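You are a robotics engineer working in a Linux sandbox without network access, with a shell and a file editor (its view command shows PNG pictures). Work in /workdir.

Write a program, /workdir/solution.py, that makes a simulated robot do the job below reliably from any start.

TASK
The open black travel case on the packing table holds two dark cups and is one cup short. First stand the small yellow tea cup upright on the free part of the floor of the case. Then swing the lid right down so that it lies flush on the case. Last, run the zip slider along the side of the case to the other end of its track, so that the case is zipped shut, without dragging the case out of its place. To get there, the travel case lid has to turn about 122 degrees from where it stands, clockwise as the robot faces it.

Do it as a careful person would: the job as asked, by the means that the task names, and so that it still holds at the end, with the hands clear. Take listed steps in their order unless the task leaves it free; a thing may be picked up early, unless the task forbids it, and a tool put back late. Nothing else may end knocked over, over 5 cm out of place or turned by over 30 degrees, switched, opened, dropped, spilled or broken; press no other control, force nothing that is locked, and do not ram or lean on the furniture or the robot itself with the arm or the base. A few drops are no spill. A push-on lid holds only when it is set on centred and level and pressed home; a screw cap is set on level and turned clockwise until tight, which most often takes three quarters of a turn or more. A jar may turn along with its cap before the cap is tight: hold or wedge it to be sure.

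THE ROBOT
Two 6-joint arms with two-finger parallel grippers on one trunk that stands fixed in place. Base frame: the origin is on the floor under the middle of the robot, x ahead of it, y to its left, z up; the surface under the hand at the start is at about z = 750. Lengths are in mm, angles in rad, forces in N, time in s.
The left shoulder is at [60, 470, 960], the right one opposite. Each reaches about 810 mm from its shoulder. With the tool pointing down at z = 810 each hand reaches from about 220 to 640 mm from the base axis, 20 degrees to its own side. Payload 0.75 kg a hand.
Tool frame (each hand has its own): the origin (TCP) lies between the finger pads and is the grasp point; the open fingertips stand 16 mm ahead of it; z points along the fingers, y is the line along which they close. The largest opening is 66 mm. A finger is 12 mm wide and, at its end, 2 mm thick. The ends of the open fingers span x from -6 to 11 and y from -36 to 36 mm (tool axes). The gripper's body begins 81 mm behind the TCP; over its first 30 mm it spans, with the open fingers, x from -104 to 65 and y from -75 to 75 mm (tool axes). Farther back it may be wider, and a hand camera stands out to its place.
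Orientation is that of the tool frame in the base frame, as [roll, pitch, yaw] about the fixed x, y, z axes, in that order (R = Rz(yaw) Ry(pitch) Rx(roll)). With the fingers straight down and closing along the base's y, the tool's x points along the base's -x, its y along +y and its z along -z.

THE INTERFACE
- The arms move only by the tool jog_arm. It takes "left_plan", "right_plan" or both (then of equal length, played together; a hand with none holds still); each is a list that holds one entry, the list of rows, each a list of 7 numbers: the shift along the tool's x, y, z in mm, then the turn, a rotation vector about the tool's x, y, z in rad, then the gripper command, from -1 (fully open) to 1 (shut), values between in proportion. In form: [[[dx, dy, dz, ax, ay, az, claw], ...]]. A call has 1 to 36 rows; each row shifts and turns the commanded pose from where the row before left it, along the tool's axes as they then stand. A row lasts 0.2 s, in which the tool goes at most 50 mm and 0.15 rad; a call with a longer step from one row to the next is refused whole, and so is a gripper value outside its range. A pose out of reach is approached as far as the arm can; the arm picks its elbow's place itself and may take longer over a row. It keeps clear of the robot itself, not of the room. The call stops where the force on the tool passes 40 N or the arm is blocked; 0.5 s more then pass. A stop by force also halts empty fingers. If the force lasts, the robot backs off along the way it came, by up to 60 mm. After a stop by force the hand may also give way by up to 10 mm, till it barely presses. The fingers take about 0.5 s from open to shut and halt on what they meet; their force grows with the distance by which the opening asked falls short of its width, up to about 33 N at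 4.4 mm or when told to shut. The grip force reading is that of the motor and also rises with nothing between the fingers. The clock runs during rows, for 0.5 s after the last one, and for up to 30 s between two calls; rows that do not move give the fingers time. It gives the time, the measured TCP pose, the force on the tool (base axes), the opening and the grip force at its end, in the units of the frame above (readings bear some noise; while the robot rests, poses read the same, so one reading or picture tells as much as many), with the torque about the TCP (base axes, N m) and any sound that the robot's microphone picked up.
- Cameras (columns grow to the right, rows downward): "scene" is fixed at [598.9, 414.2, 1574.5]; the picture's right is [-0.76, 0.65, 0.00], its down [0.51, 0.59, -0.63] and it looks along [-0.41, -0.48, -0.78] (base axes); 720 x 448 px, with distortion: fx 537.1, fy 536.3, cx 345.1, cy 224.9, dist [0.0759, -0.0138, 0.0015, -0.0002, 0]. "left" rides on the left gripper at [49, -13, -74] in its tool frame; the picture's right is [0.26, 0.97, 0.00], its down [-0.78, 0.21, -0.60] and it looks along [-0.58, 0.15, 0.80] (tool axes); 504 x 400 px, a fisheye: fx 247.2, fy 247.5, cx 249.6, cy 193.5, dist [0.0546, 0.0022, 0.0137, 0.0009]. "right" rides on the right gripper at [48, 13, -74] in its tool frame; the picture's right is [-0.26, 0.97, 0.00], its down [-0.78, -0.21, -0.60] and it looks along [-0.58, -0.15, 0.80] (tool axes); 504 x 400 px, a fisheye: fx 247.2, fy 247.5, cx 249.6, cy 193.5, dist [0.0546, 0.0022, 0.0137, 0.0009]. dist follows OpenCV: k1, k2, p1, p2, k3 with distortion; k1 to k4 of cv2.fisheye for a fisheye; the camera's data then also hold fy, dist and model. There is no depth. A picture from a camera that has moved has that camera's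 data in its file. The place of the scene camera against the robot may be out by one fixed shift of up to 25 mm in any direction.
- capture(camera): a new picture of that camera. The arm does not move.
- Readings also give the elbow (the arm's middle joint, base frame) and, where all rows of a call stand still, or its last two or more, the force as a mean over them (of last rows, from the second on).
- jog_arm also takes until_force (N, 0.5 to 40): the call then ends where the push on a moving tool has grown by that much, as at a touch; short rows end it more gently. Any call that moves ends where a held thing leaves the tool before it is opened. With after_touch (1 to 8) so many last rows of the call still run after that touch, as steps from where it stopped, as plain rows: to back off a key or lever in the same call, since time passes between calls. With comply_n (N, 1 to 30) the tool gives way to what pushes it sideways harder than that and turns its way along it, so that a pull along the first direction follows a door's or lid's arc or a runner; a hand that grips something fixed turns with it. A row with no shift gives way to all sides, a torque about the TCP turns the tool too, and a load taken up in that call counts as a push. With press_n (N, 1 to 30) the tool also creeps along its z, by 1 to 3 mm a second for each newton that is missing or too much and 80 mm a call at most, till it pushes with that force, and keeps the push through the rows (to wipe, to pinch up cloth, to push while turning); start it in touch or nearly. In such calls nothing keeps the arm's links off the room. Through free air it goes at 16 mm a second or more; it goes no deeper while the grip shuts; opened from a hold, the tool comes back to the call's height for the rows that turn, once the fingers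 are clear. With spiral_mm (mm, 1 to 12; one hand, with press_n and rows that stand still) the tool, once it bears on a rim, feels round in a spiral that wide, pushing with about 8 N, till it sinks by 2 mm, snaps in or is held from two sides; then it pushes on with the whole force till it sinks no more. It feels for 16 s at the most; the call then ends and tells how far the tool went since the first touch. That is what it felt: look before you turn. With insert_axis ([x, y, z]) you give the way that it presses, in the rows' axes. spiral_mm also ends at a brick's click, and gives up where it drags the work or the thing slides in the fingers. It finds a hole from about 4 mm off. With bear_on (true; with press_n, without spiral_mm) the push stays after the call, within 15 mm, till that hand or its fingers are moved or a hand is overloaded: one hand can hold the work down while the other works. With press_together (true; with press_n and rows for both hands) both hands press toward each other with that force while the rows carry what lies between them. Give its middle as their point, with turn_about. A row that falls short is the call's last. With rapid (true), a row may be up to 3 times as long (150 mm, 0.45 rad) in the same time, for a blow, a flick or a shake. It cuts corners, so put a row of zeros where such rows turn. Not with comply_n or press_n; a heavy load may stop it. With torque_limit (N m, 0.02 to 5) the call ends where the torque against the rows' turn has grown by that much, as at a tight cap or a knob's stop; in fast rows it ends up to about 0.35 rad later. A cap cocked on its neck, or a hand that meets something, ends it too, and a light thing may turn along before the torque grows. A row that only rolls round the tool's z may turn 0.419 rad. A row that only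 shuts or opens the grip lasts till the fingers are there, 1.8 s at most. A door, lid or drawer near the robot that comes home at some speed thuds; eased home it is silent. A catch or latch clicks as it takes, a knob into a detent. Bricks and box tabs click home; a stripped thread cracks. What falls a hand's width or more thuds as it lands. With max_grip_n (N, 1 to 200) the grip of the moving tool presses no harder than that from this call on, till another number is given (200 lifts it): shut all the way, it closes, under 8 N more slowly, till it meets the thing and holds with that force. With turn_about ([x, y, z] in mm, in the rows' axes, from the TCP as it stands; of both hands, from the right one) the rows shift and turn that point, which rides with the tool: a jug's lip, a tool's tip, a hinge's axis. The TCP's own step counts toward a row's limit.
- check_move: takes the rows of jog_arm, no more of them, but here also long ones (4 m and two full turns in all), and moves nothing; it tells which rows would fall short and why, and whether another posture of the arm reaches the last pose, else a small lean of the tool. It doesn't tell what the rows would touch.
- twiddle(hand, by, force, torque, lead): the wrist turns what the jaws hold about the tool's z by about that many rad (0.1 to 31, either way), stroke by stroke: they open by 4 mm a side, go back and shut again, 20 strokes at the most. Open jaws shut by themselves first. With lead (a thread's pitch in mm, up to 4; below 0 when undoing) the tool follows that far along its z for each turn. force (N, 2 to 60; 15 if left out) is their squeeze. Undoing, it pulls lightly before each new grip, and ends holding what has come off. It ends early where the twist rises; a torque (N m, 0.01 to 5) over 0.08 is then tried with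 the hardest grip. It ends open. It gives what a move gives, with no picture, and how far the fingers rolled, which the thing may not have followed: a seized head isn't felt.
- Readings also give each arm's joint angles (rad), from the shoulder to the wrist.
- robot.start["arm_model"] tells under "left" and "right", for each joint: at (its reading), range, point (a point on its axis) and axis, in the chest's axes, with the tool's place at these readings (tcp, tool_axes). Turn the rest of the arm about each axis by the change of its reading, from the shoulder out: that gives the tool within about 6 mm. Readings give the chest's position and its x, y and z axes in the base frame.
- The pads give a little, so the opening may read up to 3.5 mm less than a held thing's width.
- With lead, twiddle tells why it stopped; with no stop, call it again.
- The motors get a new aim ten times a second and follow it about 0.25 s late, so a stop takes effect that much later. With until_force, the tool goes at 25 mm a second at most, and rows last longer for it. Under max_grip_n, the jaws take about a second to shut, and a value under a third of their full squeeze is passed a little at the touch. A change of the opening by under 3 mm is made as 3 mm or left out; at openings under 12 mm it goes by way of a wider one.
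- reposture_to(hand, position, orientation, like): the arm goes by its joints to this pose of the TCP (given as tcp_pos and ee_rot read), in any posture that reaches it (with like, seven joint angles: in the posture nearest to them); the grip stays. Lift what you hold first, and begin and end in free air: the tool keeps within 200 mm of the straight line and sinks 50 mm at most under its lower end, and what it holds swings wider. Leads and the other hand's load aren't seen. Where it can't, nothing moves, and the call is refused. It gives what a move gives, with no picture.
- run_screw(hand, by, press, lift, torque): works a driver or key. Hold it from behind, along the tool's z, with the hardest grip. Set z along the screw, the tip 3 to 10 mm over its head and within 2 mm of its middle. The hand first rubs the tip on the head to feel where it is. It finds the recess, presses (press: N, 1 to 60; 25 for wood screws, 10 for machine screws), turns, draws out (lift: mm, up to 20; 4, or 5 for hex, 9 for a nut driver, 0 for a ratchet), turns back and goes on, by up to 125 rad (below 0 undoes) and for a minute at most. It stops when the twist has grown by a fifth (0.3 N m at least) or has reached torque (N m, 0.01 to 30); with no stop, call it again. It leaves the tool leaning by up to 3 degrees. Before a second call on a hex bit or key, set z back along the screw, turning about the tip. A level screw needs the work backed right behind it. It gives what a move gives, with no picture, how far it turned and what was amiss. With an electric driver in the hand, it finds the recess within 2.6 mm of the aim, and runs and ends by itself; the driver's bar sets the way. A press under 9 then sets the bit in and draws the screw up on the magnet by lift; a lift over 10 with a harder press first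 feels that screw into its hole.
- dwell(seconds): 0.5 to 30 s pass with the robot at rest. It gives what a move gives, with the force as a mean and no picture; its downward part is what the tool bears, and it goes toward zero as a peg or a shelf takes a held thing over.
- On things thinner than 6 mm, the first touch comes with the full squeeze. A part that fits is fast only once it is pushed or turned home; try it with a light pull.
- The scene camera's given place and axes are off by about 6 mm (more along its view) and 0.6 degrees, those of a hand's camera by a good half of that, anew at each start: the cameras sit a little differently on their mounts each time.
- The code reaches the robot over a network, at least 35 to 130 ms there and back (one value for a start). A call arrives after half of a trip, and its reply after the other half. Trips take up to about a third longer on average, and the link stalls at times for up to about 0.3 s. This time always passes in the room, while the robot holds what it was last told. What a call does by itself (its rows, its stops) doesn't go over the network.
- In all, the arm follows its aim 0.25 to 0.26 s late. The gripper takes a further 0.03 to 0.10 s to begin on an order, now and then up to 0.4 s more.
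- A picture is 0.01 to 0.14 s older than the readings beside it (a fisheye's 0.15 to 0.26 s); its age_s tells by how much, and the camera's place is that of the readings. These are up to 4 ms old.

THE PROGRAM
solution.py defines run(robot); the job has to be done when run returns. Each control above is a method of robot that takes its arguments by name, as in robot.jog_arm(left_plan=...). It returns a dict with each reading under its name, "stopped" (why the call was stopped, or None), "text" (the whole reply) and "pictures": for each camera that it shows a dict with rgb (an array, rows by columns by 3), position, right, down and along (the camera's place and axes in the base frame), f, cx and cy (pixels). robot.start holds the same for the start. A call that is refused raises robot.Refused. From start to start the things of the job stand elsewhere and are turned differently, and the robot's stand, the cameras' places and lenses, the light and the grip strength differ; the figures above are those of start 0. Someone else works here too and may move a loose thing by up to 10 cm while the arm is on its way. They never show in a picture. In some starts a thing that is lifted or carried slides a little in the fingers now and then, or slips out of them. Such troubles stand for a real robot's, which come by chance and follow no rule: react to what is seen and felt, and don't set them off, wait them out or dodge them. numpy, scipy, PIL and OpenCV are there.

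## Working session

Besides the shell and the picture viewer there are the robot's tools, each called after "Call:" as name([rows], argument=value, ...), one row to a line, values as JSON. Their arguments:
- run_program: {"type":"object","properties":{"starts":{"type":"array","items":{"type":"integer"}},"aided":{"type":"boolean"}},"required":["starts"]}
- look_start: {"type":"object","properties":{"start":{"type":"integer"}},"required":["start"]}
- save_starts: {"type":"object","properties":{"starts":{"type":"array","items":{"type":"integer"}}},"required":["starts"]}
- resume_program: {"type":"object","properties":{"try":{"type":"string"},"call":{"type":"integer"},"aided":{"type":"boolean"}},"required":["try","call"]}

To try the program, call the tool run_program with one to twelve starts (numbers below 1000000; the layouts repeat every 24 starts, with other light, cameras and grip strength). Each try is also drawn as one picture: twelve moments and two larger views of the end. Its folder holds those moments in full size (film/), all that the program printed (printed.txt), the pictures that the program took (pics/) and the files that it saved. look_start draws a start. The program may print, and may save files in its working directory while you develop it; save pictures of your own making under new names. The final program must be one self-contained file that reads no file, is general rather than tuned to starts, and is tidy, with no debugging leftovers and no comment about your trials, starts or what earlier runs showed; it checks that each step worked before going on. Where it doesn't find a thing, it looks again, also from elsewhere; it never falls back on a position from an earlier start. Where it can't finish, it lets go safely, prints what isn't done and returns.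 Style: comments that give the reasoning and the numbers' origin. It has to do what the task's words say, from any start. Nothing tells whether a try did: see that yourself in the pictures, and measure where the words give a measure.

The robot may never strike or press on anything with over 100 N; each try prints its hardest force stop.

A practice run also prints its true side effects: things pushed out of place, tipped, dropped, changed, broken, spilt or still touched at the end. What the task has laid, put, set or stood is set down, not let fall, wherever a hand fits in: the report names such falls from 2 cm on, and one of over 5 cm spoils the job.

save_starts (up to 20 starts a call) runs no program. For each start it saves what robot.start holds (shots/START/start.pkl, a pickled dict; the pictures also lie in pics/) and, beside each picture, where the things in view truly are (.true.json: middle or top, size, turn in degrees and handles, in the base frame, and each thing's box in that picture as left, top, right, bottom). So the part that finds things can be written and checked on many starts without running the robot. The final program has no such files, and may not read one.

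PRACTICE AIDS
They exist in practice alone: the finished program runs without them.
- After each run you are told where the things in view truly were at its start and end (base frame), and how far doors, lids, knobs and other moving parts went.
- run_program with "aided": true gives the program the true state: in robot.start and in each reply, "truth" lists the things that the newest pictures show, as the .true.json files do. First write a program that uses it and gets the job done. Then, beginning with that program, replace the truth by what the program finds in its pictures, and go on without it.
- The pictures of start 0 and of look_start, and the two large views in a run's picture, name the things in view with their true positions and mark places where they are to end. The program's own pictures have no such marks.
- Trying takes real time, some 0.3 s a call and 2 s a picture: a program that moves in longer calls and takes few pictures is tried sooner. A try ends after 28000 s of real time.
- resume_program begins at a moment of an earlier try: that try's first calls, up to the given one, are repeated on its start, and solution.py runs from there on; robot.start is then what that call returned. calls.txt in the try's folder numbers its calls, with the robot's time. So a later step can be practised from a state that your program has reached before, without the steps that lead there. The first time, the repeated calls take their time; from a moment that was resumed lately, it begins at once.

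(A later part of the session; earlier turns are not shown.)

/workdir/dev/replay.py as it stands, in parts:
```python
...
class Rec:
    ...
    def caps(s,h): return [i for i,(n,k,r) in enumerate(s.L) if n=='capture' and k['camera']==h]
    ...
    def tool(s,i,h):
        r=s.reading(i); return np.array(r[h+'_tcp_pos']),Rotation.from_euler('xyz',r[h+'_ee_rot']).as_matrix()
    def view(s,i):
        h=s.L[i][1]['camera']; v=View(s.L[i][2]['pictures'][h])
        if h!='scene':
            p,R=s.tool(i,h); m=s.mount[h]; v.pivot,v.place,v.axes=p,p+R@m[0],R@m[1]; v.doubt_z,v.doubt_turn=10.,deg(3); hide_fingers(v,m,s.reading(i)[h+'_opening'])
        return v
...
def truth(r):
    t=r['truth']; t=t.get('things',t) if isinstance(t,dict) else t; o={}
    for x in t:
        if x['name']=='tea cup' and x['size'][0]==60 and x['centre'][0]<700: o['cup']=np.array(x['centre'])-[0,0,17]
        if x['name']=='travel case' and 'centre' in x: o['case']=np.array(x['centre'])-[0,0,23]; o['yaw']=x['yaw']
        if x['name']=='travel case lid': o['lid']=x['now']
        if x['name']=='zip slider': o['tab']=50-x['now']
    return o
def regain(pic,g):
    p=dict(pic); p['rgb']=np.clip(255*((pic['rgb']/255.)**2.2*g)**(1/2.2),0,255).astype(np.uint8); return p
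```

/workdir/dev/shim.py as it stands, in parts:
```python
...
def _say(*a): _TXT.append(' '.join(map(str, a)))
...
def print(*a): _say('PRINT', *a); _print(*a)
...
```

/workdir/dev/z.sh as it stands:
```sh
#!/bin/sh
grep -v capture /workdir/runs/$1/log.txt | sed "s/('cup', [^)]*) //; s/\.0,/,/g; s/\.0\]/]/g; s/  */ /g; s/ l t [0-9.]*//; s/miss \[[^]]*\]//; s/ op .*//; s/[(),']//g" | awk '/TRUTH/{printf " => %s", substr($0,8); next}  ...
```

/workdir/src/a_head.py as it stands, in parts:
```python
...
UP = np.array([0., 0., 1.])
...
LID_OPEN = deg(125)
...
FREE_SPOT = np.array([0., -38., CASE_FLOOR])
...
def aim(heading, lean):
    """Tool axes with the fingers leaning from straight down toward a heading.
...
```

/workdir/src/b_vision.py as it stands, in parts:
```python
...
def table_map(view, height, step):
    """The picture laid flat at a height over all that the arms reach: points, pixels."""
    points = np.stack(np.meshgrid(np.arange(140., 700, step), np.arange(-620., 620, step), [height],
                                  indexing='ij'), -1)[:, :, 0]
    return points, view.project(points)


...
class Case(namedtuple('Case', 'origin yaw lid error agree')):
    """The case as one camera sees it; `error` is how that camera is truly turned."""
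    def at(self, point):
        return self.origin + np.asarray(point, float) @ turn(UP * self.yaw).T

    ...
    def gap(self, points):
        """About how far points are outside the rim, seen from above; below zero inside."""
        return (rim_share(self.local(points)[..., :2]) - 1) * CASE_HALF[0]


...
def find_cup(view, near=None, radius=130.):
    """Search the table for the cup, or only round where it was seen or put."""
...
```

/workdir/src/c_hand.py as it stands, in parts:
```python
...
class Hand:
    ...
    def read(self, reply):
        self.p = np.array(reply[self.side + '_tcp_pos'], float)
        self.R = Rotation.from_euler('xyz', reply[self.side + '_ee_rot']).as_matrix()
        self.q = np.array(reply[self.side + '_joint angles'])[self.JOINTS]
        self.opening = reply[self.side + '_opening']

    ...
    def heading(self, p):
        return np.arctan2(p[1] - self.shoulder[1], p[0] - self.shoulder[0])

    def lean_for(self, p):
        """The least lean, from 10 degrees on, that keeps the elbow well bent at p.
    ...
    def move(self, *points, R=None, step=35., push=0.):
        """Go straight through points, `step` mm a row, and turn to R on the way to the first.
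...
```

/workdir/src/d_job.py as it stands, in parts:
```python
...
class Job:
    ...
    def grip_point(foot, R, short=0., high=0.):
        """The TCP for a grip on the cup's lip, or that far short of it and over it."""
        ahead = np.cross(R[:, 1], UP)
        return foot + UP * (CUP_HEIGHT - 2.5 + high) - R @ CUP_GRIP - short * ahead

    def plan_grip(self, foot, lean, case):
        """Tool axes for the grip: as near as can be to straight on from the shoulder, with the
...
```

Call:
run_program(starts=[15,16,17,18,19,20], aided=true)

```text
start 15: the program ran to its end; ended at 130 s after 106 calls; force stops 0; side effects: none; picture: runs/024_start15/film.png
truly, at the start (base frame, mm): tea cup middle [378.0, -287.0, 767.0], turned 93.0 degrees; travel case top [400.0, 50.0, 755.0], turned 1.0 degrees; travel case lid middle [399.0, 245.0, 868.0], turned to 125.0 degrees (shut 0.0, open 125.0); zip slider middle [301.0, 5.0, 798.0], slid to 95.0 (shut 0.0, open 95.0); tea cup middle [368.0, 90.0, 771.0], turned 1.0 degrees; travel case middle [400.0, 50.0, 773.0], turned 0.0 degrees; tea cup middle [432.0, 85.0, 771.0], turned 1.0 degrees; pressed tea button middle [530.0, -175.0, 761.0], turned -90.0 degrees; tea dish middle [530.0, -190.0, 759.0], turned -90.0 degrees; pressed tea button middle [530.0, -205.0, 761.0], turned -90.0 degrees
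truly, at the end (base frame, mm): travel case lid middle [400.0, 52.0, 835.0], turned to 3.7 degrees (shut 0.0, open 125.0); zip slider middle [303.0, 103.0, 798.0], slid to 0.0 (shut 0.0, open 95.0); tasting bowl middle [540.0, -340.0, 773.0], turned -90.0 degrees; small gift box lid middle [560.0, -520.0, 837.0], turned -88.0 degrees; pressed tea button middle [530.0, -205.0, 761.0], turned -90.0 degrees; tea dish middle [530.0, -190.0, 759.0], turned -90.0 degrees; pressed tea button middle [530.0, -175.0, 761.0], turned -90.0 degrees; small gift box middle [560.0, -520.0, 798.0], turned -88.0 degrees; tea scale middle [600.0, 470.0, 759.0], turned -90.0 degrees
truly, parts that move: travel case lid turns from 0 (shut) to 125 (open) degrees: 125 at the start, 2.7 to 125 on the way, 3.7 at the end; zip slider slides from 0 (shut) to 95 (open) mm: 95 at the start, -0 to 95 on the way, 0 at the end; dial turns from 0 (shut) to 355 (open) degrees: 0 at the start, 0 to 0 on the way, 0 at the end; tea scale tare button slides from 0 (shut) to 2 (open) mm: -0 at the start, -0 to -0 on the way, -0 at the end
Done: standing the cup in the case
Done: closing the lid
Done: running the zip

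start 16: the program ran to its end; ended at 130 s after 105 calls; force stops 0; side effects: none; picture: runs/024_start16/film.png
truly, at the start (base frame, mm): tea cup middle [457.0, -175.0, 767.0], turned -92.0 degrees; travel case top [450.0, 50.0, 755.0], turned 1.0 degrees; travel case lid middle [449.0, 245.0, 868.0], turned to 125.0 degrees (shut 0.0, open 125.0); zip slider middle [351.0, 5.0, 798.0], slid to 95.0 (shut 0.0, open 95.0); tea cup middle [418.0, 90.0, 771.0], turned 1.0 degrees; tea cup middle [482.0, 85.0, 771.0], turned 1.0 degrees; travel case middle [450.0, 50.0, 773.0], turned 0.0 degrees; dial middle [580.0, 300.0, 798.0], turned to 0.0 degrees (shut 0.0, open 355.0); tea timer middle [580.0, 300.0, 767.0], turned -90.0 degrees
truly, at the end (base frame, mm): travel case lid middle [450.0, 55.0, 836.0], turned to 3.8 degrees (shut 0.0, open 125.0); zip slider middle [354.0, 107.0, 798.0], slid to -0.0 (shut 0.0, open 95.0); tasting bowl middle [590.0, -340.0, 773.0], turned -90.0 degrees; tea scale tare button middle [564.0, 415.0, 769.0], slid to -0.0 (shut 0.0, open 2.0); dial middle [580.0, 300.0, 798.0], turned to 0.0 degrees (shut 0.0, open 355.0); small gift box lid middle [610.0, -520.0, 837.0], turned -88.0 degrees; pressed tea button middle [580.0, -205.0, 761.0], turned -90.0 degrees; tea dish middle [580.0, -190.0, 759.0], turned -90.0 degrees; pressed tea button middle [580.0, -175.0, 761.0], turned -90.0 degrees; tea timer middle [580.0, 300.0, 767.0], turned -90.0 degrees
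truly, parts that move: travel case lid turns from 0 (shut) to 125 (open) degrees: 125 at the start, 2.7 to 125 on the way, 3.8 at the end; zip slider slides from 0 (shut) to 95 (open) mm: 95 at the start, -0 to 95 on the way, -0 at the end; dial turns from 0 (shut) to 355 (open) degrees: 0 at the start, 0 to 0 on the way, 0 at the end; tea scale tare button slides from 0 (shut) to 2 (open) mm: -0 at the start, -0 to -0 on the way, -0 at the end
Done: standing the cup in the case
Done: closing the lid
Done: running the zip

start 17: the program ran to its end; ended at 127 s after 107 calls; force stops 0; side effects: none; picture: runs/024_start17/film.png
truly, at the start (base frame, mm): tea cup middle [413.0, -155.0, 767.0], turned 1.0 degrees; travel case top [400.0, 50.0, 755.0], turned 1.0 degrees; travel case lid middle [399.0, 245.0, 868.0], turned to 125.0 degrees (shut 0.0, open 125.0); zip slider middle [301.0, 5.0, 798.0], slid to 95.0 (shut 0.0, open 95.0); tea cup middle [368.0, 90.0, 771.0], turned 1.0 degrees; tea cup middle [432.0, 85.0, 771.0], turned 1.0 degrees; travel case middle [400.0, 50.0, 773.0], turned 0.0 degrees; pressed tea button middle [530.0, -175.0, 761.0], turned -90.0 degrees; tea dish middle [530.0, -190.0, 759.0], turned -90.0 degrees; pressed tea button middle [530.0, -205.0, 761.0], turned -90.0 degrees
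truly, at the end (base frame, mm): travel case lid middle [400.0, 49.0, 835.0], turned to 3.6 degrees (shut 0.0, open 125.0); zip slider middle [304.0, 102.0, 798.0], slid to -0.0 (shut 0.0, open 95.0); tasting bowl middle [540.0, -340.0, 773.0], turned -90.0 degrees; dial middle [530.0, 300.0, 798.0], turned to 0.0 degrees (shut 0.0, open 355.0); small gift box lid middle [560.0, -520.0, 837.0], turned -88.0 degrees; pressed tea button middle [530.0, -205.0, 761.0], turned -90.0 degrees; tea dish middle [530.0, -190.0, 759.0], turned -90.0 degrees; pressed tea button middle [530.0, -175.0, 761.0], turned -90.0 degrees; small gift box middle [560.0, -520.0, 798.0], turned -88.0 degrees; tea scale middle [600.0, 470.0, 759.0], turned -90.0 degrees
truly, parts that move: travel case lid turns from 0 (shut) to 125 (open) degrees: 125 at the start, 2.6 to 125 on the way, 3.6 at the end; zip slider slides from 0 (shut) to 95 (open) mm: 95 at the start, -0 to 95 on the way, -0 at the end; dial turns from 0 (shut) to 355 (open) degrees: 0 at the start, 0 to 0 on the way, 0 at the end; tea scale tare button slides from 0 (shut) to 2 (open) mm: -0 at the start, -0 to -0 on the way, -0 at the end
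Done: standing the cup in the case
Done: closing the lid
Done: running the zip

start 18: the program ran to its end; ended at 136 s after 120 calls; force stops 0; side effects: none; picture: runs/024_start18/film.png
truly, at the start (base frame, mm): tea cup middle [245.0, -116.0, 767.0], turned -54.0 degrees; travel case top [350.0, 50.0, 755.0], turned 1.0 degrees; travel case lid middle [349.0, 245.0, 868.0], turned to 125.0 degrees (shut 0.0, open 125.0); zip slider middle [251.0, 5.0, 798.0], slid to 95.0 (shut 0.0, open 95.0); tea cup middle [318.0, 90.0, 771.0], turned 1.0 degrees; tea cup middle [382.0, 85.0, 771.0], turned 1.0 degrees; travel case middle [350.0, 50.0, 773.0], turned 0.0 degrees; pressed tea button middle [480.0, -175.0, 761.0], turned -90.0 degrees; tea dish middle [480.0, -190.0, 759.0], turned -90.0 degrees; pressed tea button middle [480.0, -205.0, 761.0], turned -90.0 degrees; clay teapot lid middle [631.0, 113.0, 807.0], turned -90.0 degrees; cork stopper middle [660.0, 184.0, 816.0], turned -90.0 degrees
truly, at the end (base frame, mm): travel case lid middle [350.0, 48.0, 835.0], turned to 3.8 degrees (shut 0.0, open 125.0); zip slider middle [255.0, 102.0, 798.0], slid to -0.0 (shut 0.0, open 95.0); tasting bowl middle [490.0, -340.0, 773.0], turned -90.0 degrees; small gift box lid middle [510.0, -520.0, 837.0], turned -88.0 degrees; pressed tea button middle [480.0, -205.0, 761.0], turned -90.0 degrees; dial middle [480.0, 300.0, 798.0], turned to 0.0 degrees (shut 0.0, open 355.0); tea dish middle [480.0, -190.0, 759.0], turned -90.0 degrees; pressed tea button middle [480.0, -175.0, 761.0], turned -90.0 degrees; tea timer middle [480.0, 300.0, 767.0], turned -90.0 degrees; small gift box middle [510.0, -520.0, 798.0], turned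 -88.0 degrees; tea scale middle [550.0, 470.0, 759.0], turned -90.0 degrees; teaspoon middle [495.0, 590.0, 757.0], turned 0.0 degrees
truly, parts that move: travel case lid turns from 0 (shut) to 125 (open) degrees: 125 at the start, 2.6 to 125 on the way, 3.8 at the end; zip slider slides from 0 (shut) to 95 (open) mm: 95 at the start, -0 to 95 on the way, -0 at the end; dial turns from 0 (shut) to 355 (open) degrees: 0 at the start, 0 to 0 on the way, 0 at the end; tea scale tare button slides from 0 (shut) to 2 (open) mm: -0 at the start, -0 to -0 on the way, -0 at the end
Done: standing the cup in the case
Done: closing the lid
Done: running the zip

start 19: the program ran to its end; ended at 134 s after 107 calls; force stops 0; side effects: none; picture: runs/024_start19/film.png
truly, at the start (base frame, mm): tea cup middle [423.0, -190.0, 767.0], turned -145.0 degrees; travel case top [400.0, 100.0, 755.0], turned 1.0 degrees; travel case lid middle [399.0, 295.0, 868.0], turned to 125.0 degrees (shut 0.0, open 125.0); zip slider middle [301.0, 55.0, 798.0], slid to 95.0 (shut 0.0, open 95.0); tea cup middle [368.0, 140.0, 771.0], turned 1.0 degrees; travel case middle [400.0, 100.0, 773.0], turned 0.0 degrees; tea cup middle [432.0, 135.0, 771.0], turned 1.0 degrees; dial middle [530.0, 350.0, 798.0], turned to 0.0 degrees (shut 0.0, open 355.0); pressed tea button middle [530.0, -125.0, 761.0], turned -90.0 degrees; tea dish middle [530.0, -140.0, 759.0], turned -90.0 degrees; pressed tea button middle [530.0, -155.0, 761.0], turned -90.0 degrees; tea scale tare button middle [514.0, 465.0, 769.0], slid to -0.0 (shut 0.0, open 2.0)
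truly, at the end (base frame, mm): travel case lid middle [399.0, 113.0, 836.0], turned to 3.9 degrees (shut 0.0, open 125.0); zip slider middle [300.0, 159.0, 798.0], slid to -0.0 (shut 0.0, open 95.0); small gift box lid middle [560.0, -470.0, 837.0], turned -88.0 degrees; tasting bowl middle [540.0, -290.0, 773.0], turned -90.0 degrees; dial middle [530.0, 350.0, 798.0], turned to 0.0 degrees (shut 0.0, open 355.0); tea timer middle [530.0, 350.0, 767.0], turned -90.0 degrees; small gift box middle [560.0, -470.0, 798.0], turned -88.0 degrees; pressed tea button middle [530.0, -155.0, 761.0], turned -90.0 degrees; tea dish middle [530.0, -140.0, 759.0], turned -90.0 degrees; pressed tea button middle [530.0, -125.0, 761.0], turned -90.0 degrees; travel case middle [400.0, 112.0, 773.0], turned 2.0 degrees
truly, parts that move: travel case lid turns from 0 (shut) to 125 (open) degrees: 125 at the start, 2.6 to 125 on the way, 3.9 at the end; zip slider slides from 0 (shut) to 95 (open) mm: 95 at the start, -0 to 95 on the way, -0 at the end; dial turns from 0 (shut) to 355 (open) degrees: 0 at the start, 0 to 0 on the way, 0 at the end; tea scale tare button slides from 0 (shut) to 2 (open) mm: -0 at the start, -0 to -0 on the way, -0 at the end
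Done: standing the cup in the case
Done: closing the lid
Done: running the zip

start 20: the program ran to its end; ended at 126 s after 113 calls; force stops 0; side effects: none; picture: runs/024_start20/film.png
truly, at the start (base frame, mm): tea cup middle [253.0, -100.0, 767.0], turned -43.0 degrees; travel case top [400.0, 50.0, 755.0], turned 1.0 degrees; travel case lid middle [399.0, 245.0, 868.0], turned to 125.0 degrees (shut 0.0, open 125.0); zip slider middle [301.0, 5.0, 798.0], slid to 95.0 (shut 0.0, open 95.0); tea cup middle [368.0, 90.0, 771.0], turned 1.0 degrees; tea cup middle [432.0, 85.0, 771.0], turned 1.0 degrees; travel case middle [400.0, 50.0, 773.0], turned 0.0 degrees; pressed tea button middle [530.0, -175.0, 761.0], turned -90.0 degrees; tea dish middle [530.0, -190.0, 759.0], turned -90.0 degrees; pressed tea button middle [530.0, -205.0, 761.0], turned -90.0 degrees
truly, at the end (base frame, mm): travel case lid middle [398.0, 53.0, 835.0], turned to 3.6 degrees (shut 0.0, open 125.0); zip slider middle [301.0, 103.0, 798.0], slid to -0.0 (shut 0.0, open 95.0); tasting bowl middle [540.0, -340.0, 773.0], turned -90.0 degrees; small gift box lid middle [560.0, -520.0, 837.0], turned -88.0 degrees; dial middle [530.0, 300.0, 798.0], turned to 0.0 degrees (shut 0.0, open 355.0); pressed tea button middle [530.0, -205.0, 761.0], turned -90.0 degrees; tea dish middle [530.0, -190.0, 759.0], turned -90.0 degrees; pressed tea button middle [530.0, -175.0, 761.0], turned -90.0 degrees; tea timer middle [530.0, 300.0, 767.0], turned -90.0 degrees; small gift box middle [560.0, -520.0, 798.0], turned -88.0 degrees
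truly, parts that move: travel case lid turns from 0 (shut) to 125 (open) degrees: 125 at the start, 2.7 to 125 on the way, 3.6 at the end; zip slider slides from 0 (shut) to 95 (open) mm: 95 at the start, -0 to 95 on the way, -0 at the end; dial turns from 0 (shut) to 355 (open) degrees: 0 at the start, 0 to 0 on the way, 0 at the end; tea scale tare button slides from 0 (shut) to 2 (open) mm: -0 at the start, -0 to -0 on the way, -0 at the end
Done: standing the cup in the case
Done: closing the lid
Done: running the zip
```

```bash
cd /workdir; python3 dev/sum.py runs/024*; dev/z.sh 024_start19 | grep -E "pull_tab|pinch_tab|close_lid" | tail -16 | cut -c1-140 | sed 's/<[a-z_]*//; s/F \[[^]]*\]//'
```

```text
024_start15 {'cup': [0, 0], 'lid': [-1, 1]} end [0, 0] max 1 cup [-1, -39]  
     places 6 of 6 spread 1.1 tilt 0
024_start16 {'cup': [0, 0], 'lid': [-1, 1]} end [1, 4] max 4 cup [-2, -39]  
     places 0 of 6 spread [] tilt 0
024_start17 {'cup': [0, 0], 'lid': [-1, 1]} end [1, -2] max 2 cup [-2, -42]  
     places 6 of 6 spread 2.0 tilt 0
024_start18 {'cup': [0, 0], 'lid': [0, 1]} end [1, -3] max 3 cup [-6, -39]  
     places 6 of 6 spread 2.1 tilt 0
024_start19 {'cup': [0, 0], 'lid': [0, 0]} end [0, 12] max 12 cup [-3, -35]  
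     places 6 of 6 spread 0.3 tilt 0
024_start20 {'cup': [0, 0], 'lid': [-1, 1]} end [-2, 1] max 2 cup [-3, -40]  
     places 6 of 6 spread 0.4 tilt 0
72 move [396.8 68.8 864.4]  lead [ 0.5 2.7 -6.3] 
74 move [396.3 69.1 931.9]  lead [ 3.7 -2.6 30.2] 
78 move [296.6 51.2 897.8]  lead [ 1.6 -6.8 4.8] 
81 move [271.1 44.5 866.6]  lead [-0.9 -1.3 0.3] 
82 grip [270.3 44.3 865.4] miss lead [-0.1 -1.1 1.5] 
84 move [285.4 45.2 827.2]  lead [ 3.6 -5.6 4.7] 
85 move [295.3 42.7 806.3]  lead [ 4.4 -5.7 4.8] 
86 grip [295.8 41.3 806.2] miss lead [ 3.9 -4.3 4.9]  => lid 3.7 der 92.1 case [399 103 773] 2 0
89 move [295.1 58.7 805.7]  lead [ 4.7 0.6 10. ]  => lid 3.7 der 73.8 case [399 103 773] 2 0
91 move [294.5 75.2 805.7]  lead [4.4 1.3 8.4]  => lid 3.7 der 57.5 case [399 103 773] 2 0
93 move [293.7 91.4 805.5]  lead [4.5 2.3 7.5]  => lid 4.3 der 40.9 case [399 103 773] 2 0
95 move [293.2 109.1 805. ]  lead [4.1 1.8 6.7]  => lid 5.4 der 23.1 case [399 103 773] 2 0
97 move [292.8 125.1 805.2]  lead [3.9 3.1 5. ]  => lid 3.5 der 6.6 case [399 104 773] 2 0
99 move [293.3 140.3 804.8]  lead [2.9 3.2 4.7] 
100 grip [294. 145.6 802.6] miss lead [ 2.2 -2.1 6.9] 
102 move [263.2 148.2 860.2]  lead [ 0.6 -5.2 14.8] 
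```

```bash
cd /workdir; cat > dev/t_cup.py <<'E'
exec(open('/workdir/dev/replay.py').read())
from collections import defaultdict
S=defaultdict(list)
for run in sorted(glob.glob('runs/02[134]*'))[::2]:
    r=Rec(run[5:])
    for i in r.caps('right')[2:]+r.caps('scene')[:1]:
        t=truth(r.L[i][2]); cam=r.L[i][1]['camera']
        if 'cup' not in t: continue
        if cam=='right':
            p=r.tool(i,'right')[0]; d=np.linalg.norm(p-t['cup'])
            kind='held' if t['cup'][2]>770 else 'case' if t['cup'][2]>753 else 'low' if d<65 else 'mid' if d<100 else 'top' if d<160 else None
        else: kind='scene'
        if not kind: continue
        orig=r.L[i][2]['pictures'][cam]; base=None
        tb=np.percentile(orig['rgb'].mean(2),85)
        for name,g in (('1',1),('over',(330/tb)**2.2),('under',(80/tb)**2.2)):
            r.L[i][2]['pictures'][cam]=regain(orig,g); v=r.view(i)
            c=find_cup(v,None if kind=='scene' else t['cup'],30 if kind=='held' else 130)
            if name=='1': base=c
            S[kind,name].append(None if not c else (c.foot-(base.foot if base and name!='1' else t['cup'])))
for k,v in sorted(S.items()):
    ok=np.array([x for x in v if x is not None]); print(k,len(ok),'/',len(v),len(ok) and (ok.mean(0),np.abs(ok).max(0)))
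E
time python3 dev/t_cup.py; python3 - <<'E'
import json,glob
for s in (18,1,4):
  o=set()
  for f in glob.glob(f'/workdir/shots/{s}/pics/*.true.json'):
    t=json.load(open(f)); t=t.get('things',t) if isinstance(t,dict) else t
    o|={(x['name'],tuple(x['centre']),tuple(x['size'])) for x in t if 'cup' in x['name'] or 'bowl' in x['name']}
  print(s,sorted(o))
E
```

```text
('case', '1') 9 / 9 (array([-0.5, -3. ,  2.4]), array([ 7.6, 21.8,  6.9]))
('case', 'over') 9 / 9 (array([-0.6, -0.5,  1.3]), array([1.1, 0.8, 2.1]))
('case', 'under') 9 / 9 (array([ 0.2,  0.2, -0.6]), array([0.3, 0.3, 0.8]))
('held', '1') 9 / 9 (array([ 0.1, -1.5, -0.1]), array([ 4.1, 18.5,  3.7]))
('held', 'over') 9 / 9 (array([ 0.4,  0.7, -1.1]), array([1.4, 2. , 2.9]))
('held', 'under') 9 / 9 (array([-0. , -0. ,  0.1]), array([0.3, 0.3, 0.5]))
('low', '1') 10 / 10 (array([ 0.9,  1.3, -1.2]), array([6. , 9.6, 4.2]))
('low', 'over') 10 / 10 (array([ 1. ,  0.8, -1.5]), array([2.9, 1.8, 2.4]))
('low', 'under') 10 / 10 (array([-0.1, -0.1,  0.1]), array([0.2, 0.2, 0.3]))
('mid', '1') 11 / 11 (array([ 1. ,  0.4, -1. ]), array([ 5.5, 10.6,  4.1]))
('mid', 'over') 11 / 11 (array([ 0.9,  0.6, -2.3]), array([2.7, 1.3, 4.2]))
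('mid', 'under') 11 / 11 (array([-0. , -0. ,  0.1]), array([0.1, 0.1, 0.2]))
('scene', '1') 8 / 9 (array([-2.2, -3.4, -1.1]), array([40.4, 18.3,  2.7]))
('scene', 'over') 1 / 9 (array([ 1.4, -1. , -3. ]), array([1.4, 1. , 3. ]))
('scene', 'under') 8 / 9 (array([0.1, 0.1, 0.2]), array([0.6, 0.3, 0.7]))
('top', '1') 16 / 16 (array([ 1. , -3.3, -1.3]), array([ 6.3, 22. ,  5.6]))
('top', 'over') 16 / 16 (array([ 1. ,  0.9, -3.5]), array([2.8, 2.2, 6.7]))
('top', 'under') 16 / 16 (array([-0. , -0. ,  0.1]), array([0.2, 0.1, 0.3]))
18 [('tea cup', (245.0, -116.0, 767.0), (60.0, 60.0, 34.0)), ('tea cup', (318.0, 90.0, 771.0), (54.0, 54.0, 31.0)), ('tea cup', (382.0, 85.0, 771.0), (54.0, 54.0, 31.0))]
1 [('tea cup', (292.0, -127.0, 767.0), (60.0, 60.0, 34.0)), ('tea cup', (368.0, 140.0, 771.0), (54.0, 54.0, 31.0)), ('tea cup', (432.0, 135.0, 771.0), (54.0, 54.0, 31.0))]
4 [('tea cup', (376.0, -228.0, 767.0), (60.0, 60.0, 34.0)), ('tea cup', (418.0, 90.0, 771.0), (54.0, 54.0, 31.0)), ('tea cup', (482.0, 85.0, 771.0), (54.0, 54.0, 31.0))]
real	0m13.397s
user	0m12.967s
sys	0m0.432s
```

```bash
cd /workdir; cat > /tmp/t5.py <<'E'
import json,glob,cv2,numpy as np,pickle
seen={}
for f in sorted(glob.glob('/workdir/shots/*/pics/*.true.json')):
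    t=json.load(open(f)); t=t.get('things',t) if isinstance(t,dict) else t
    case=[x['centre'][:2] for x in t if x['name']=='travel case' and 'centre' in x]
    for x in t:
        if 'cup' in x['name'] and x['centre'][0]>600: seen.setdefault((tuple(x['centre']),tuple(x['size']),str(case)),[]).append((f,x['box']))
ims=[]
for k,v in seen.items():
    print(k,[a.split('/')[3] for a,b in v]); f,b=v[0]; im=cv2.imread(f.replace('.true.json','.png')); c=[(b[0]+b[2])//2,(b[1]+b[3])//2]
    im=cv2.copyMakeBorder(im,60,60,60,60,0); ims.append(cv2.resize(im[c[1]:c[1]+120,c[0]:c[0]+120],None,fx=2,fy=2,interpolation=cv2.INTER_CUBIC))
cv2.imwrite('pics/m.png',np.hstack(ims[:5]))
E
python3 /tmp/t5.py
```

```text
Traceback (most recent call last):
  File "/tmp/t5.py", line 12, in <module>
    cv2.imwrite('pics/m.png',np.hstack(ims[:5]))
                             ~~~~~~~~~^^^^^^^^^
ValueError: need at least one array to concatenate
```

View /workdir/pics/m.png

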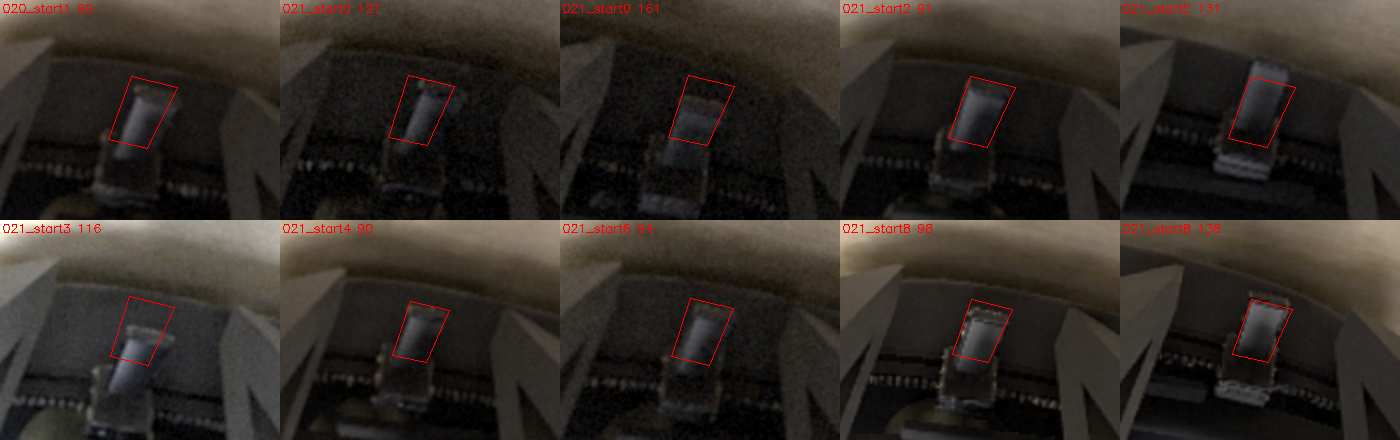

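```bash
cd /workdir; cat > /tmp/t5.py <<'E'
import json,glob,cv2,numpy as np,pickle
seen={}
for f in sorted(glob.glob('/workdir/runs/02[0134]*/calls.pkl')):
  for n,k,o in pickle.load(open(f,'rb')):
    if n!='capture': continue
    t=o['truth']; t=t.get('things',t) if isinstance(t,dict) else t
    for x in t:
        if 'cup' in x['name'] and x['centre'][0]>600: seen.setdefault((tuple(x['centre']),tuple(x['size'])),[]).append((f,x,o['pictures'][k['camera']]['rgb']))
ims=[]
for k,v in seen.items():
    print(k,len(v),{a.split('/')[3] for a,b,c in v}); ims.append(cv2.resize(v[0][2][:,:,::-1],(504,400)))
if ims: cv2.imwrite('pics/m.png',np.hstack(ims[:2]))
else: cv2.imwrite('pics/m.png',np.hstack([cv2.resize(cv2.imread(sorted(glob.glob(f'runs/024_start18/pics/*{c}.png'))[i]),(504,400)) for c,i in(('right',2),('scene',1))]))
E
python3 /tmp/t5.py; grep -l "700.0, -350" -r runs shots 2>/dev/null | head -5
```

```text
((700.0, -350.0, 767.0), (60.0, 60.0, 34.0)) 7 {'024_start19', '021_start2', '023_start2'}
((700.0, -400.0, 767.0), (60.0, 60.0, 34.0)) 7 {'023_start3', '024_start17', '021_start3', '024_start15'}
((750.0, -400.0, 767.0), (60.0, 60.0, 34.0)) 6 {'021_start4', '023_start12', '024_start16'}
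runs/018_start1/printed.txt
```

View /workdir/pics/m.png

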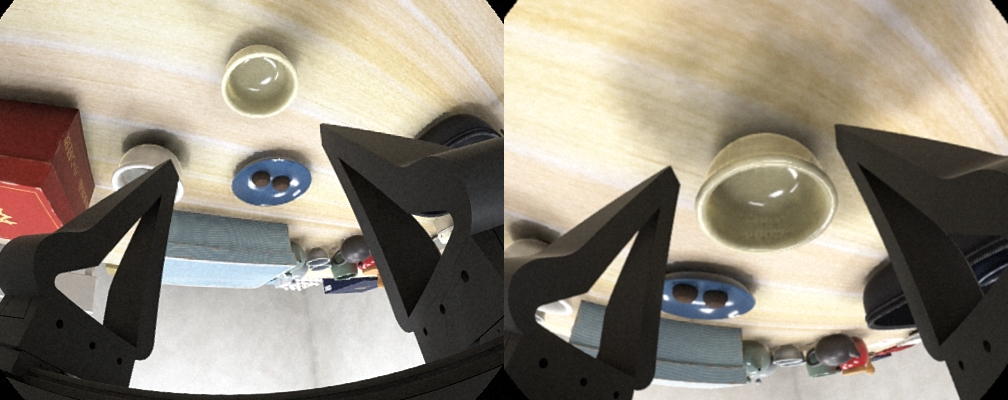

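```bash
cd /workdir; sed -i 's/np.arange(140., 700, step)/np.arange(140., 640, step)/' src/b_vision.py; grep -n "take_cup" runs/024_start18/log.txt | head -2 | cut -c1-100; cat > /tmp/e2.py <<'E'
def go(robot,job,state):
    hand=job.right
    for c,pts in (((350,50),[(215,-400),(215,-300),(215,-200),(215,-100),(215,-20),(222,40),(235,-330),(235,-60),(300,-88),(350,-100),(400,-96),(250,-55),(470,-60)]),((450,50),[(550,-100),(560,-60),(530,-420),(300,40),(450,-100)])):
      case=Case(np.array([*c,750.]),0.,LID_OPEN,np.zeros(3),0)
      for x,y in pts:
        foot=np.array([x,y,750.]); lean=hand.lean_for(case.at(FREE_SPOT+UP*110))
        R=aim(hand.heading(foot),max(lean,hand.lean_for(foot+UP*130)))
        try:
            hand.move(job.grip_point(foot,R,30,130),R=R); R=job.plan_grip(foot,lean,case)
        except Setback as e: _say('RES',c,x,y,e); continue
        _say('RES',c,x,y,'gap',round(case.gap(foot)),'natural',round(np.degrees(hand.heading(foot))),None if R is None else (round(np.degrees(np.arctan2(-R[0,1],R[1,1]))),round(np.degrees(np.arccos(-R[2,2])))))
E
dev/exp.sh 024_start18 20 /tmp/e2.py; sed -n '18,22p' runs/024_start18/calls.txt
```

```text
24:22 move<take_cup r t 21.5 [ 245.6 -142.7  885.5] miss [0.9 1.6 1.3] lead [ 0.6  4.2 13.3] F [8.9,
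31:29 move<take_cup r t 25.4 [ 250.8 -139.4  889.9] miss [ 0.5  1.2 -0.4] lead [3.2 4.1 4.5] F [-9.1
18 16.0 s capture
19 18.5 s jog_arm
20 19.6 s dwell
21 19.7 s capture
22 21.5 s jog_arm
```

Call:
resume_program(try="024_start18", call=20, aided=true)

```text
start 18: the program ran to its end; ended at 63 s after 123 calls; force stops 0; side effects: none; picture: runs/025_start18/film.png
truly, at the start (base frame, mm): tea cup middle [245.0, -116.0, 767.0], turned -54.0 degrees; travel case top [350.0, 50.0, 755.0], turned 1.0 degrees; travel case lid middle [349.0, 245.0, 868.0], turned to 125.0 degrees (shut 0.0, open 125.0); zip slider middle [251.0, 5.0, 798.0], slid to 95.0 (shut 0.0, open 95.0); tea cup middle [318.0, 90.0, 771.0], turned 1.0 degrees; tea cup middle [382.0, 85.0, 771.0], turned 1.0 degrees; travel case middle [350.0, 50.0, 773.0], turned 0.0 degrees; pressed tea button middle [480.0, -175.0, 761.0], turned -90.0 degrees; tea dish middle [480.0, -190.0, 759.0], turned -90.0 degrees; pressed tea button middle [480.0, -205.0, 761.0], turned -90.0 degrees; clay teapot lid middle [631.0, 113.0, 807.0], turned -90.0 degrees; cork stopper middle [660.0, 184.0, 816.0], turned -90.0 degrees
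truly, at the end (base frame, mm): tea cup middle [245.0, -116.0, 767.0], turned -54.0 degrees; travel case top [350.0, 50.0, 755.0], turned 1.0 degrees; travel case lid middle [349.0, 245.0, 868.0], turned to 125.0 degrees (shut 0.0, open 125.0); zip slider middle [251.0, 5.0, 798.0], slid to 95.0 (shut 0.0, open 95.0); pressed tea button middle [480.0, -175.0, 761.0], turned -90.0 degrees; tea dish middle [480.0, -190.0, 759.0], turned -90.0 degrees; pressed tea button middle [480.0, -205.0, 761.0], turned -90.0 degrees; travel case middle [350.0, 50.0, 773.0], turned 0.0 degrees; tea cup middle [382.0, 85.0, 771.0], turned 1.0 degrees; tasting bowl middle [490.0, -340.0, 773.0], turned -90.0 degrees; tea cup middle [318.0, 90.0, 771.0], turned 1.0 degrees; worn gift box lid middle [693.0, -202.0, 820.0], turned -88.0 degrees; teapot lid middle [698.0, -40.0, 812.0], turned -18.0 degrees; worn gift box middle [693.0, -202.0, 789.0], turned -88.0 degrees; teapot middle [708.0, -40.0, 779.0], turned -178.0 degrees; clay teapot lid middle [631.0, 113.0, 807.0], turned -90.0 degrees
truly, parts that move: travel case lid turns from 0 (shut) to 125 (open) degrees: 125 at the start, 125 to 125 on the way, 125 at the end; zip slider slides from 0 (shut) to 95 (open) mm: 95 at the start, 95 to 95 on the way, 95 at the end; turntable plate turns from 0 (shut) to 360 (open) degrees: -0 at the start, -0 to -0 on the way, -0 at the end
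```

```bash
cd /workdir; grep -E "RES|Trace|Error" runs/025*/log.txt | cut -c1-150; grep check runs/025*/log.txt | sed 's/[0-9.-]\+/N/g' | sort | uniq -c
```

```text
RES (350, 50) 215 -400 gap 288 natural 24 None
RES (350, 50) 215 -300 gap 208 natural 48 (168, 10)
RES (350, 50) 215 -200 gap 131 natural 60 (-180, 10)
RES (350, 50) 215 -100 gap 70 natural 67 (167, 10)
RES (350, 50) 215 -20 gap 48 natural 71 (-169, 10)
RES (350, 50) 222 40 gap 39 natural 72 (172, 10)
RES (350, 50) 235 -330 gap 230 natural 39 (139, 10)
RES (350, 50) 235 -60 gap 39 natural 67 (147, 10)
RES (350, 50) 300 -88 gap 27 natural 58 (58, 10)
RES (350, 50) 350 -100 gap 36 natural 52 (52, 10)
RES (350, 50) 400 -96 gap 34 natural 48 (68, 10)
RES (350, 50) 250 -55 gap 26 natural 65 (5, 10)
RES (350, 50) 470 -60 gap 43 natural 45 (85, 10)
RES (450, 50) 550 -100 gap 50 natural 37 (37, 17)
RES (450, 50) 560 -60 gap 35 natural 39 (79, 26)
RES (450, 50) 530 -420 gap 302 natural 6 (6, 17)
RES (450, 50) 300 40 gap 61 natural 65 (65, 17)
RES (450, 50) 450 -100 gap 36 natural 43 (63, 17)
     17   check every row is in reach
      2   check right hand would fall short: row N (row N: joint N at its end (N is at the shoulder); short by N mm and N 
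      8   check right hand would fall short: row N (row N: the arm would meet the robot's body; short by N mm and N rad; 
      1   check right hand would fall short: row N (row N: the arm would meet the robot's body; short by N mm and N rad; n
     11   check right hand would fall short: row N, N (row N: the arm would meet the robot's body; short by N mm and N ra
      1   check right hand would fall short: row N, N (row N: the arm would meet the robot's body; short by N mm and N rad
     48   check right hand would fall short: row N, N, N (row N: the arm would meet the robot's body; short by N mm and N
      5   check right hand would fall short: row N, N, N (row N: the arm would meet the robot's body; short by N mm and N 
      2   check right hand would fall short: row N, N, N, N (row N: joint N at its end (N is at the shoulder); short by N m
      1   check right hand would fall short: row N, N, N, N (row N: the arm is stretched; short by N mm and N rad; no c
      1   check right hand would fall short: row N, N, N, N (row N: the arm would meet the robot's body; short by N mm and 
      7   check right hand would fall short: row N, N, N, N (row N: the arm would meet the robot's body; short by N mm and N
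```

```bash
cd /workdir && cat dev/build.sh && wc -l src/* && cat src/a_head.py
```

```text
#!/bin/sh
cd /workdir; cat src/a_head.py src/b_vision.py src/c_hand.py src/d_job.py > solution.py
[ "$1" = final ] || cat dev/shim.py >> solution.py
python3 -c "import ast;ast.parse(open('solution.py').read())" && wc -l solution.py
   75 src/a_head.py
  354 src/b_vision.py
  193 src/c_hand.py
  339 src/d_job.py
  961 total
"""Stand the yellow tea cup in the travel case, close the lid and run the zip.

The right hand moves the cup; the left hand closes the lid and pulls the slider.
A hand truly lies some millimetres and degrees off its readings, but by nearly the
same amount in nearby postures.  So each hand measures its target with its own
camera, from close by, and then moves by its own readings.  The scene camera gives
first guesses, the case's heading and a fixed reference for whether the case moved.

Lengths are in mm; angles are in rad, or in degrees where deg() stands round them.
"""
from collections import namedtuple
from contextlib import suppress

import cv2
import numpy as np
from scipy.ndimage import map_coordinates
from scipy.spatial.transform import Rotation

deg = np.radians
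UP = np.array([0., 0., 1.])
TABLE = 750.

# The case, measured from pictures.  Its frame has the origin on the table under its
# middle, the hinge on the +y side and the zip slider on the -x side.
CASE_HALF = np.array([89.3, 107.3])     # half sizes of the rim ...
CASE_POWER = 3.47                       # ... which is a superellipse of this power
CASE_RIM = 46.
CASE_FLOOR = 5.
HINGE = np.array([0., 107.5, 47.])
# Side profiles as (height, inset from the rim); the lid's heights count from the hinge.
BASE_PROFILE = [(0, 30), (4, 10.5), (10, 7.2), (20, 3.5), (32, 1.6), (40, .6), (46, .7)]
LID_PROFILE = [(3.1, .9), (8.6, 1.7), (15.8, 4.1), (26.7, 8.9), (35.8, 15.5), (41.3, 26.4), (44.9, 55)]
LID_OPEN = deg(125)
LID_DOWN = deg(3.7)                     # where its springy hinge leaves the lid
TAB = np.array([-102., 0., 47.])        # where the slider's 8 mm wide tab is pinched ...
TAB_END = 8.                            # ... which is this far from its end
TRACK = (-45., 50.)                     # y of the tab: unzipped, zipped
# Midway between the dark cups (they end at y = +8) and the wall opposite the hinge.
FREE_SPOT = np.array([0., -38., CASE_FLOOR])

# The yellow cup is a bowl, widest at its lip.
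CUP_RADIUS, CUP_HEIGHT = 30., 34.
LIP_RADIUS, LIP_HEIGHT = 27.5, 33.      # crest of the bright lip


class Setback(Exception):
    """An attempt at a step has failed; the text says how."""


def unit(v):
    return v / np.linalg.norm(v, axis=-1, keepdims=True)


def turn(vector):
    """Rotation matrix of a rotation vector."""
    return cv2.Rodrigues(np.asarray(vector, float))[0]


def turn_vector(matrix):
    return Rotation.from_matrix(matrix).as_rotvec()


def level(heading):
    """Level unit vector toward a heading."""
    return np.array([np.cos(heading), np.sin(heading), 0.])


def aim(heading, lean):
    """Tool axes with the fingers leaning from straight down toward a heading.

    The jaws close level and across the heading; the hand's camera looks along it.
    """
    return turn(UP * heading) @ turn([0, -lean, 0]) @ np.diag([-1., 1., -1.])
```

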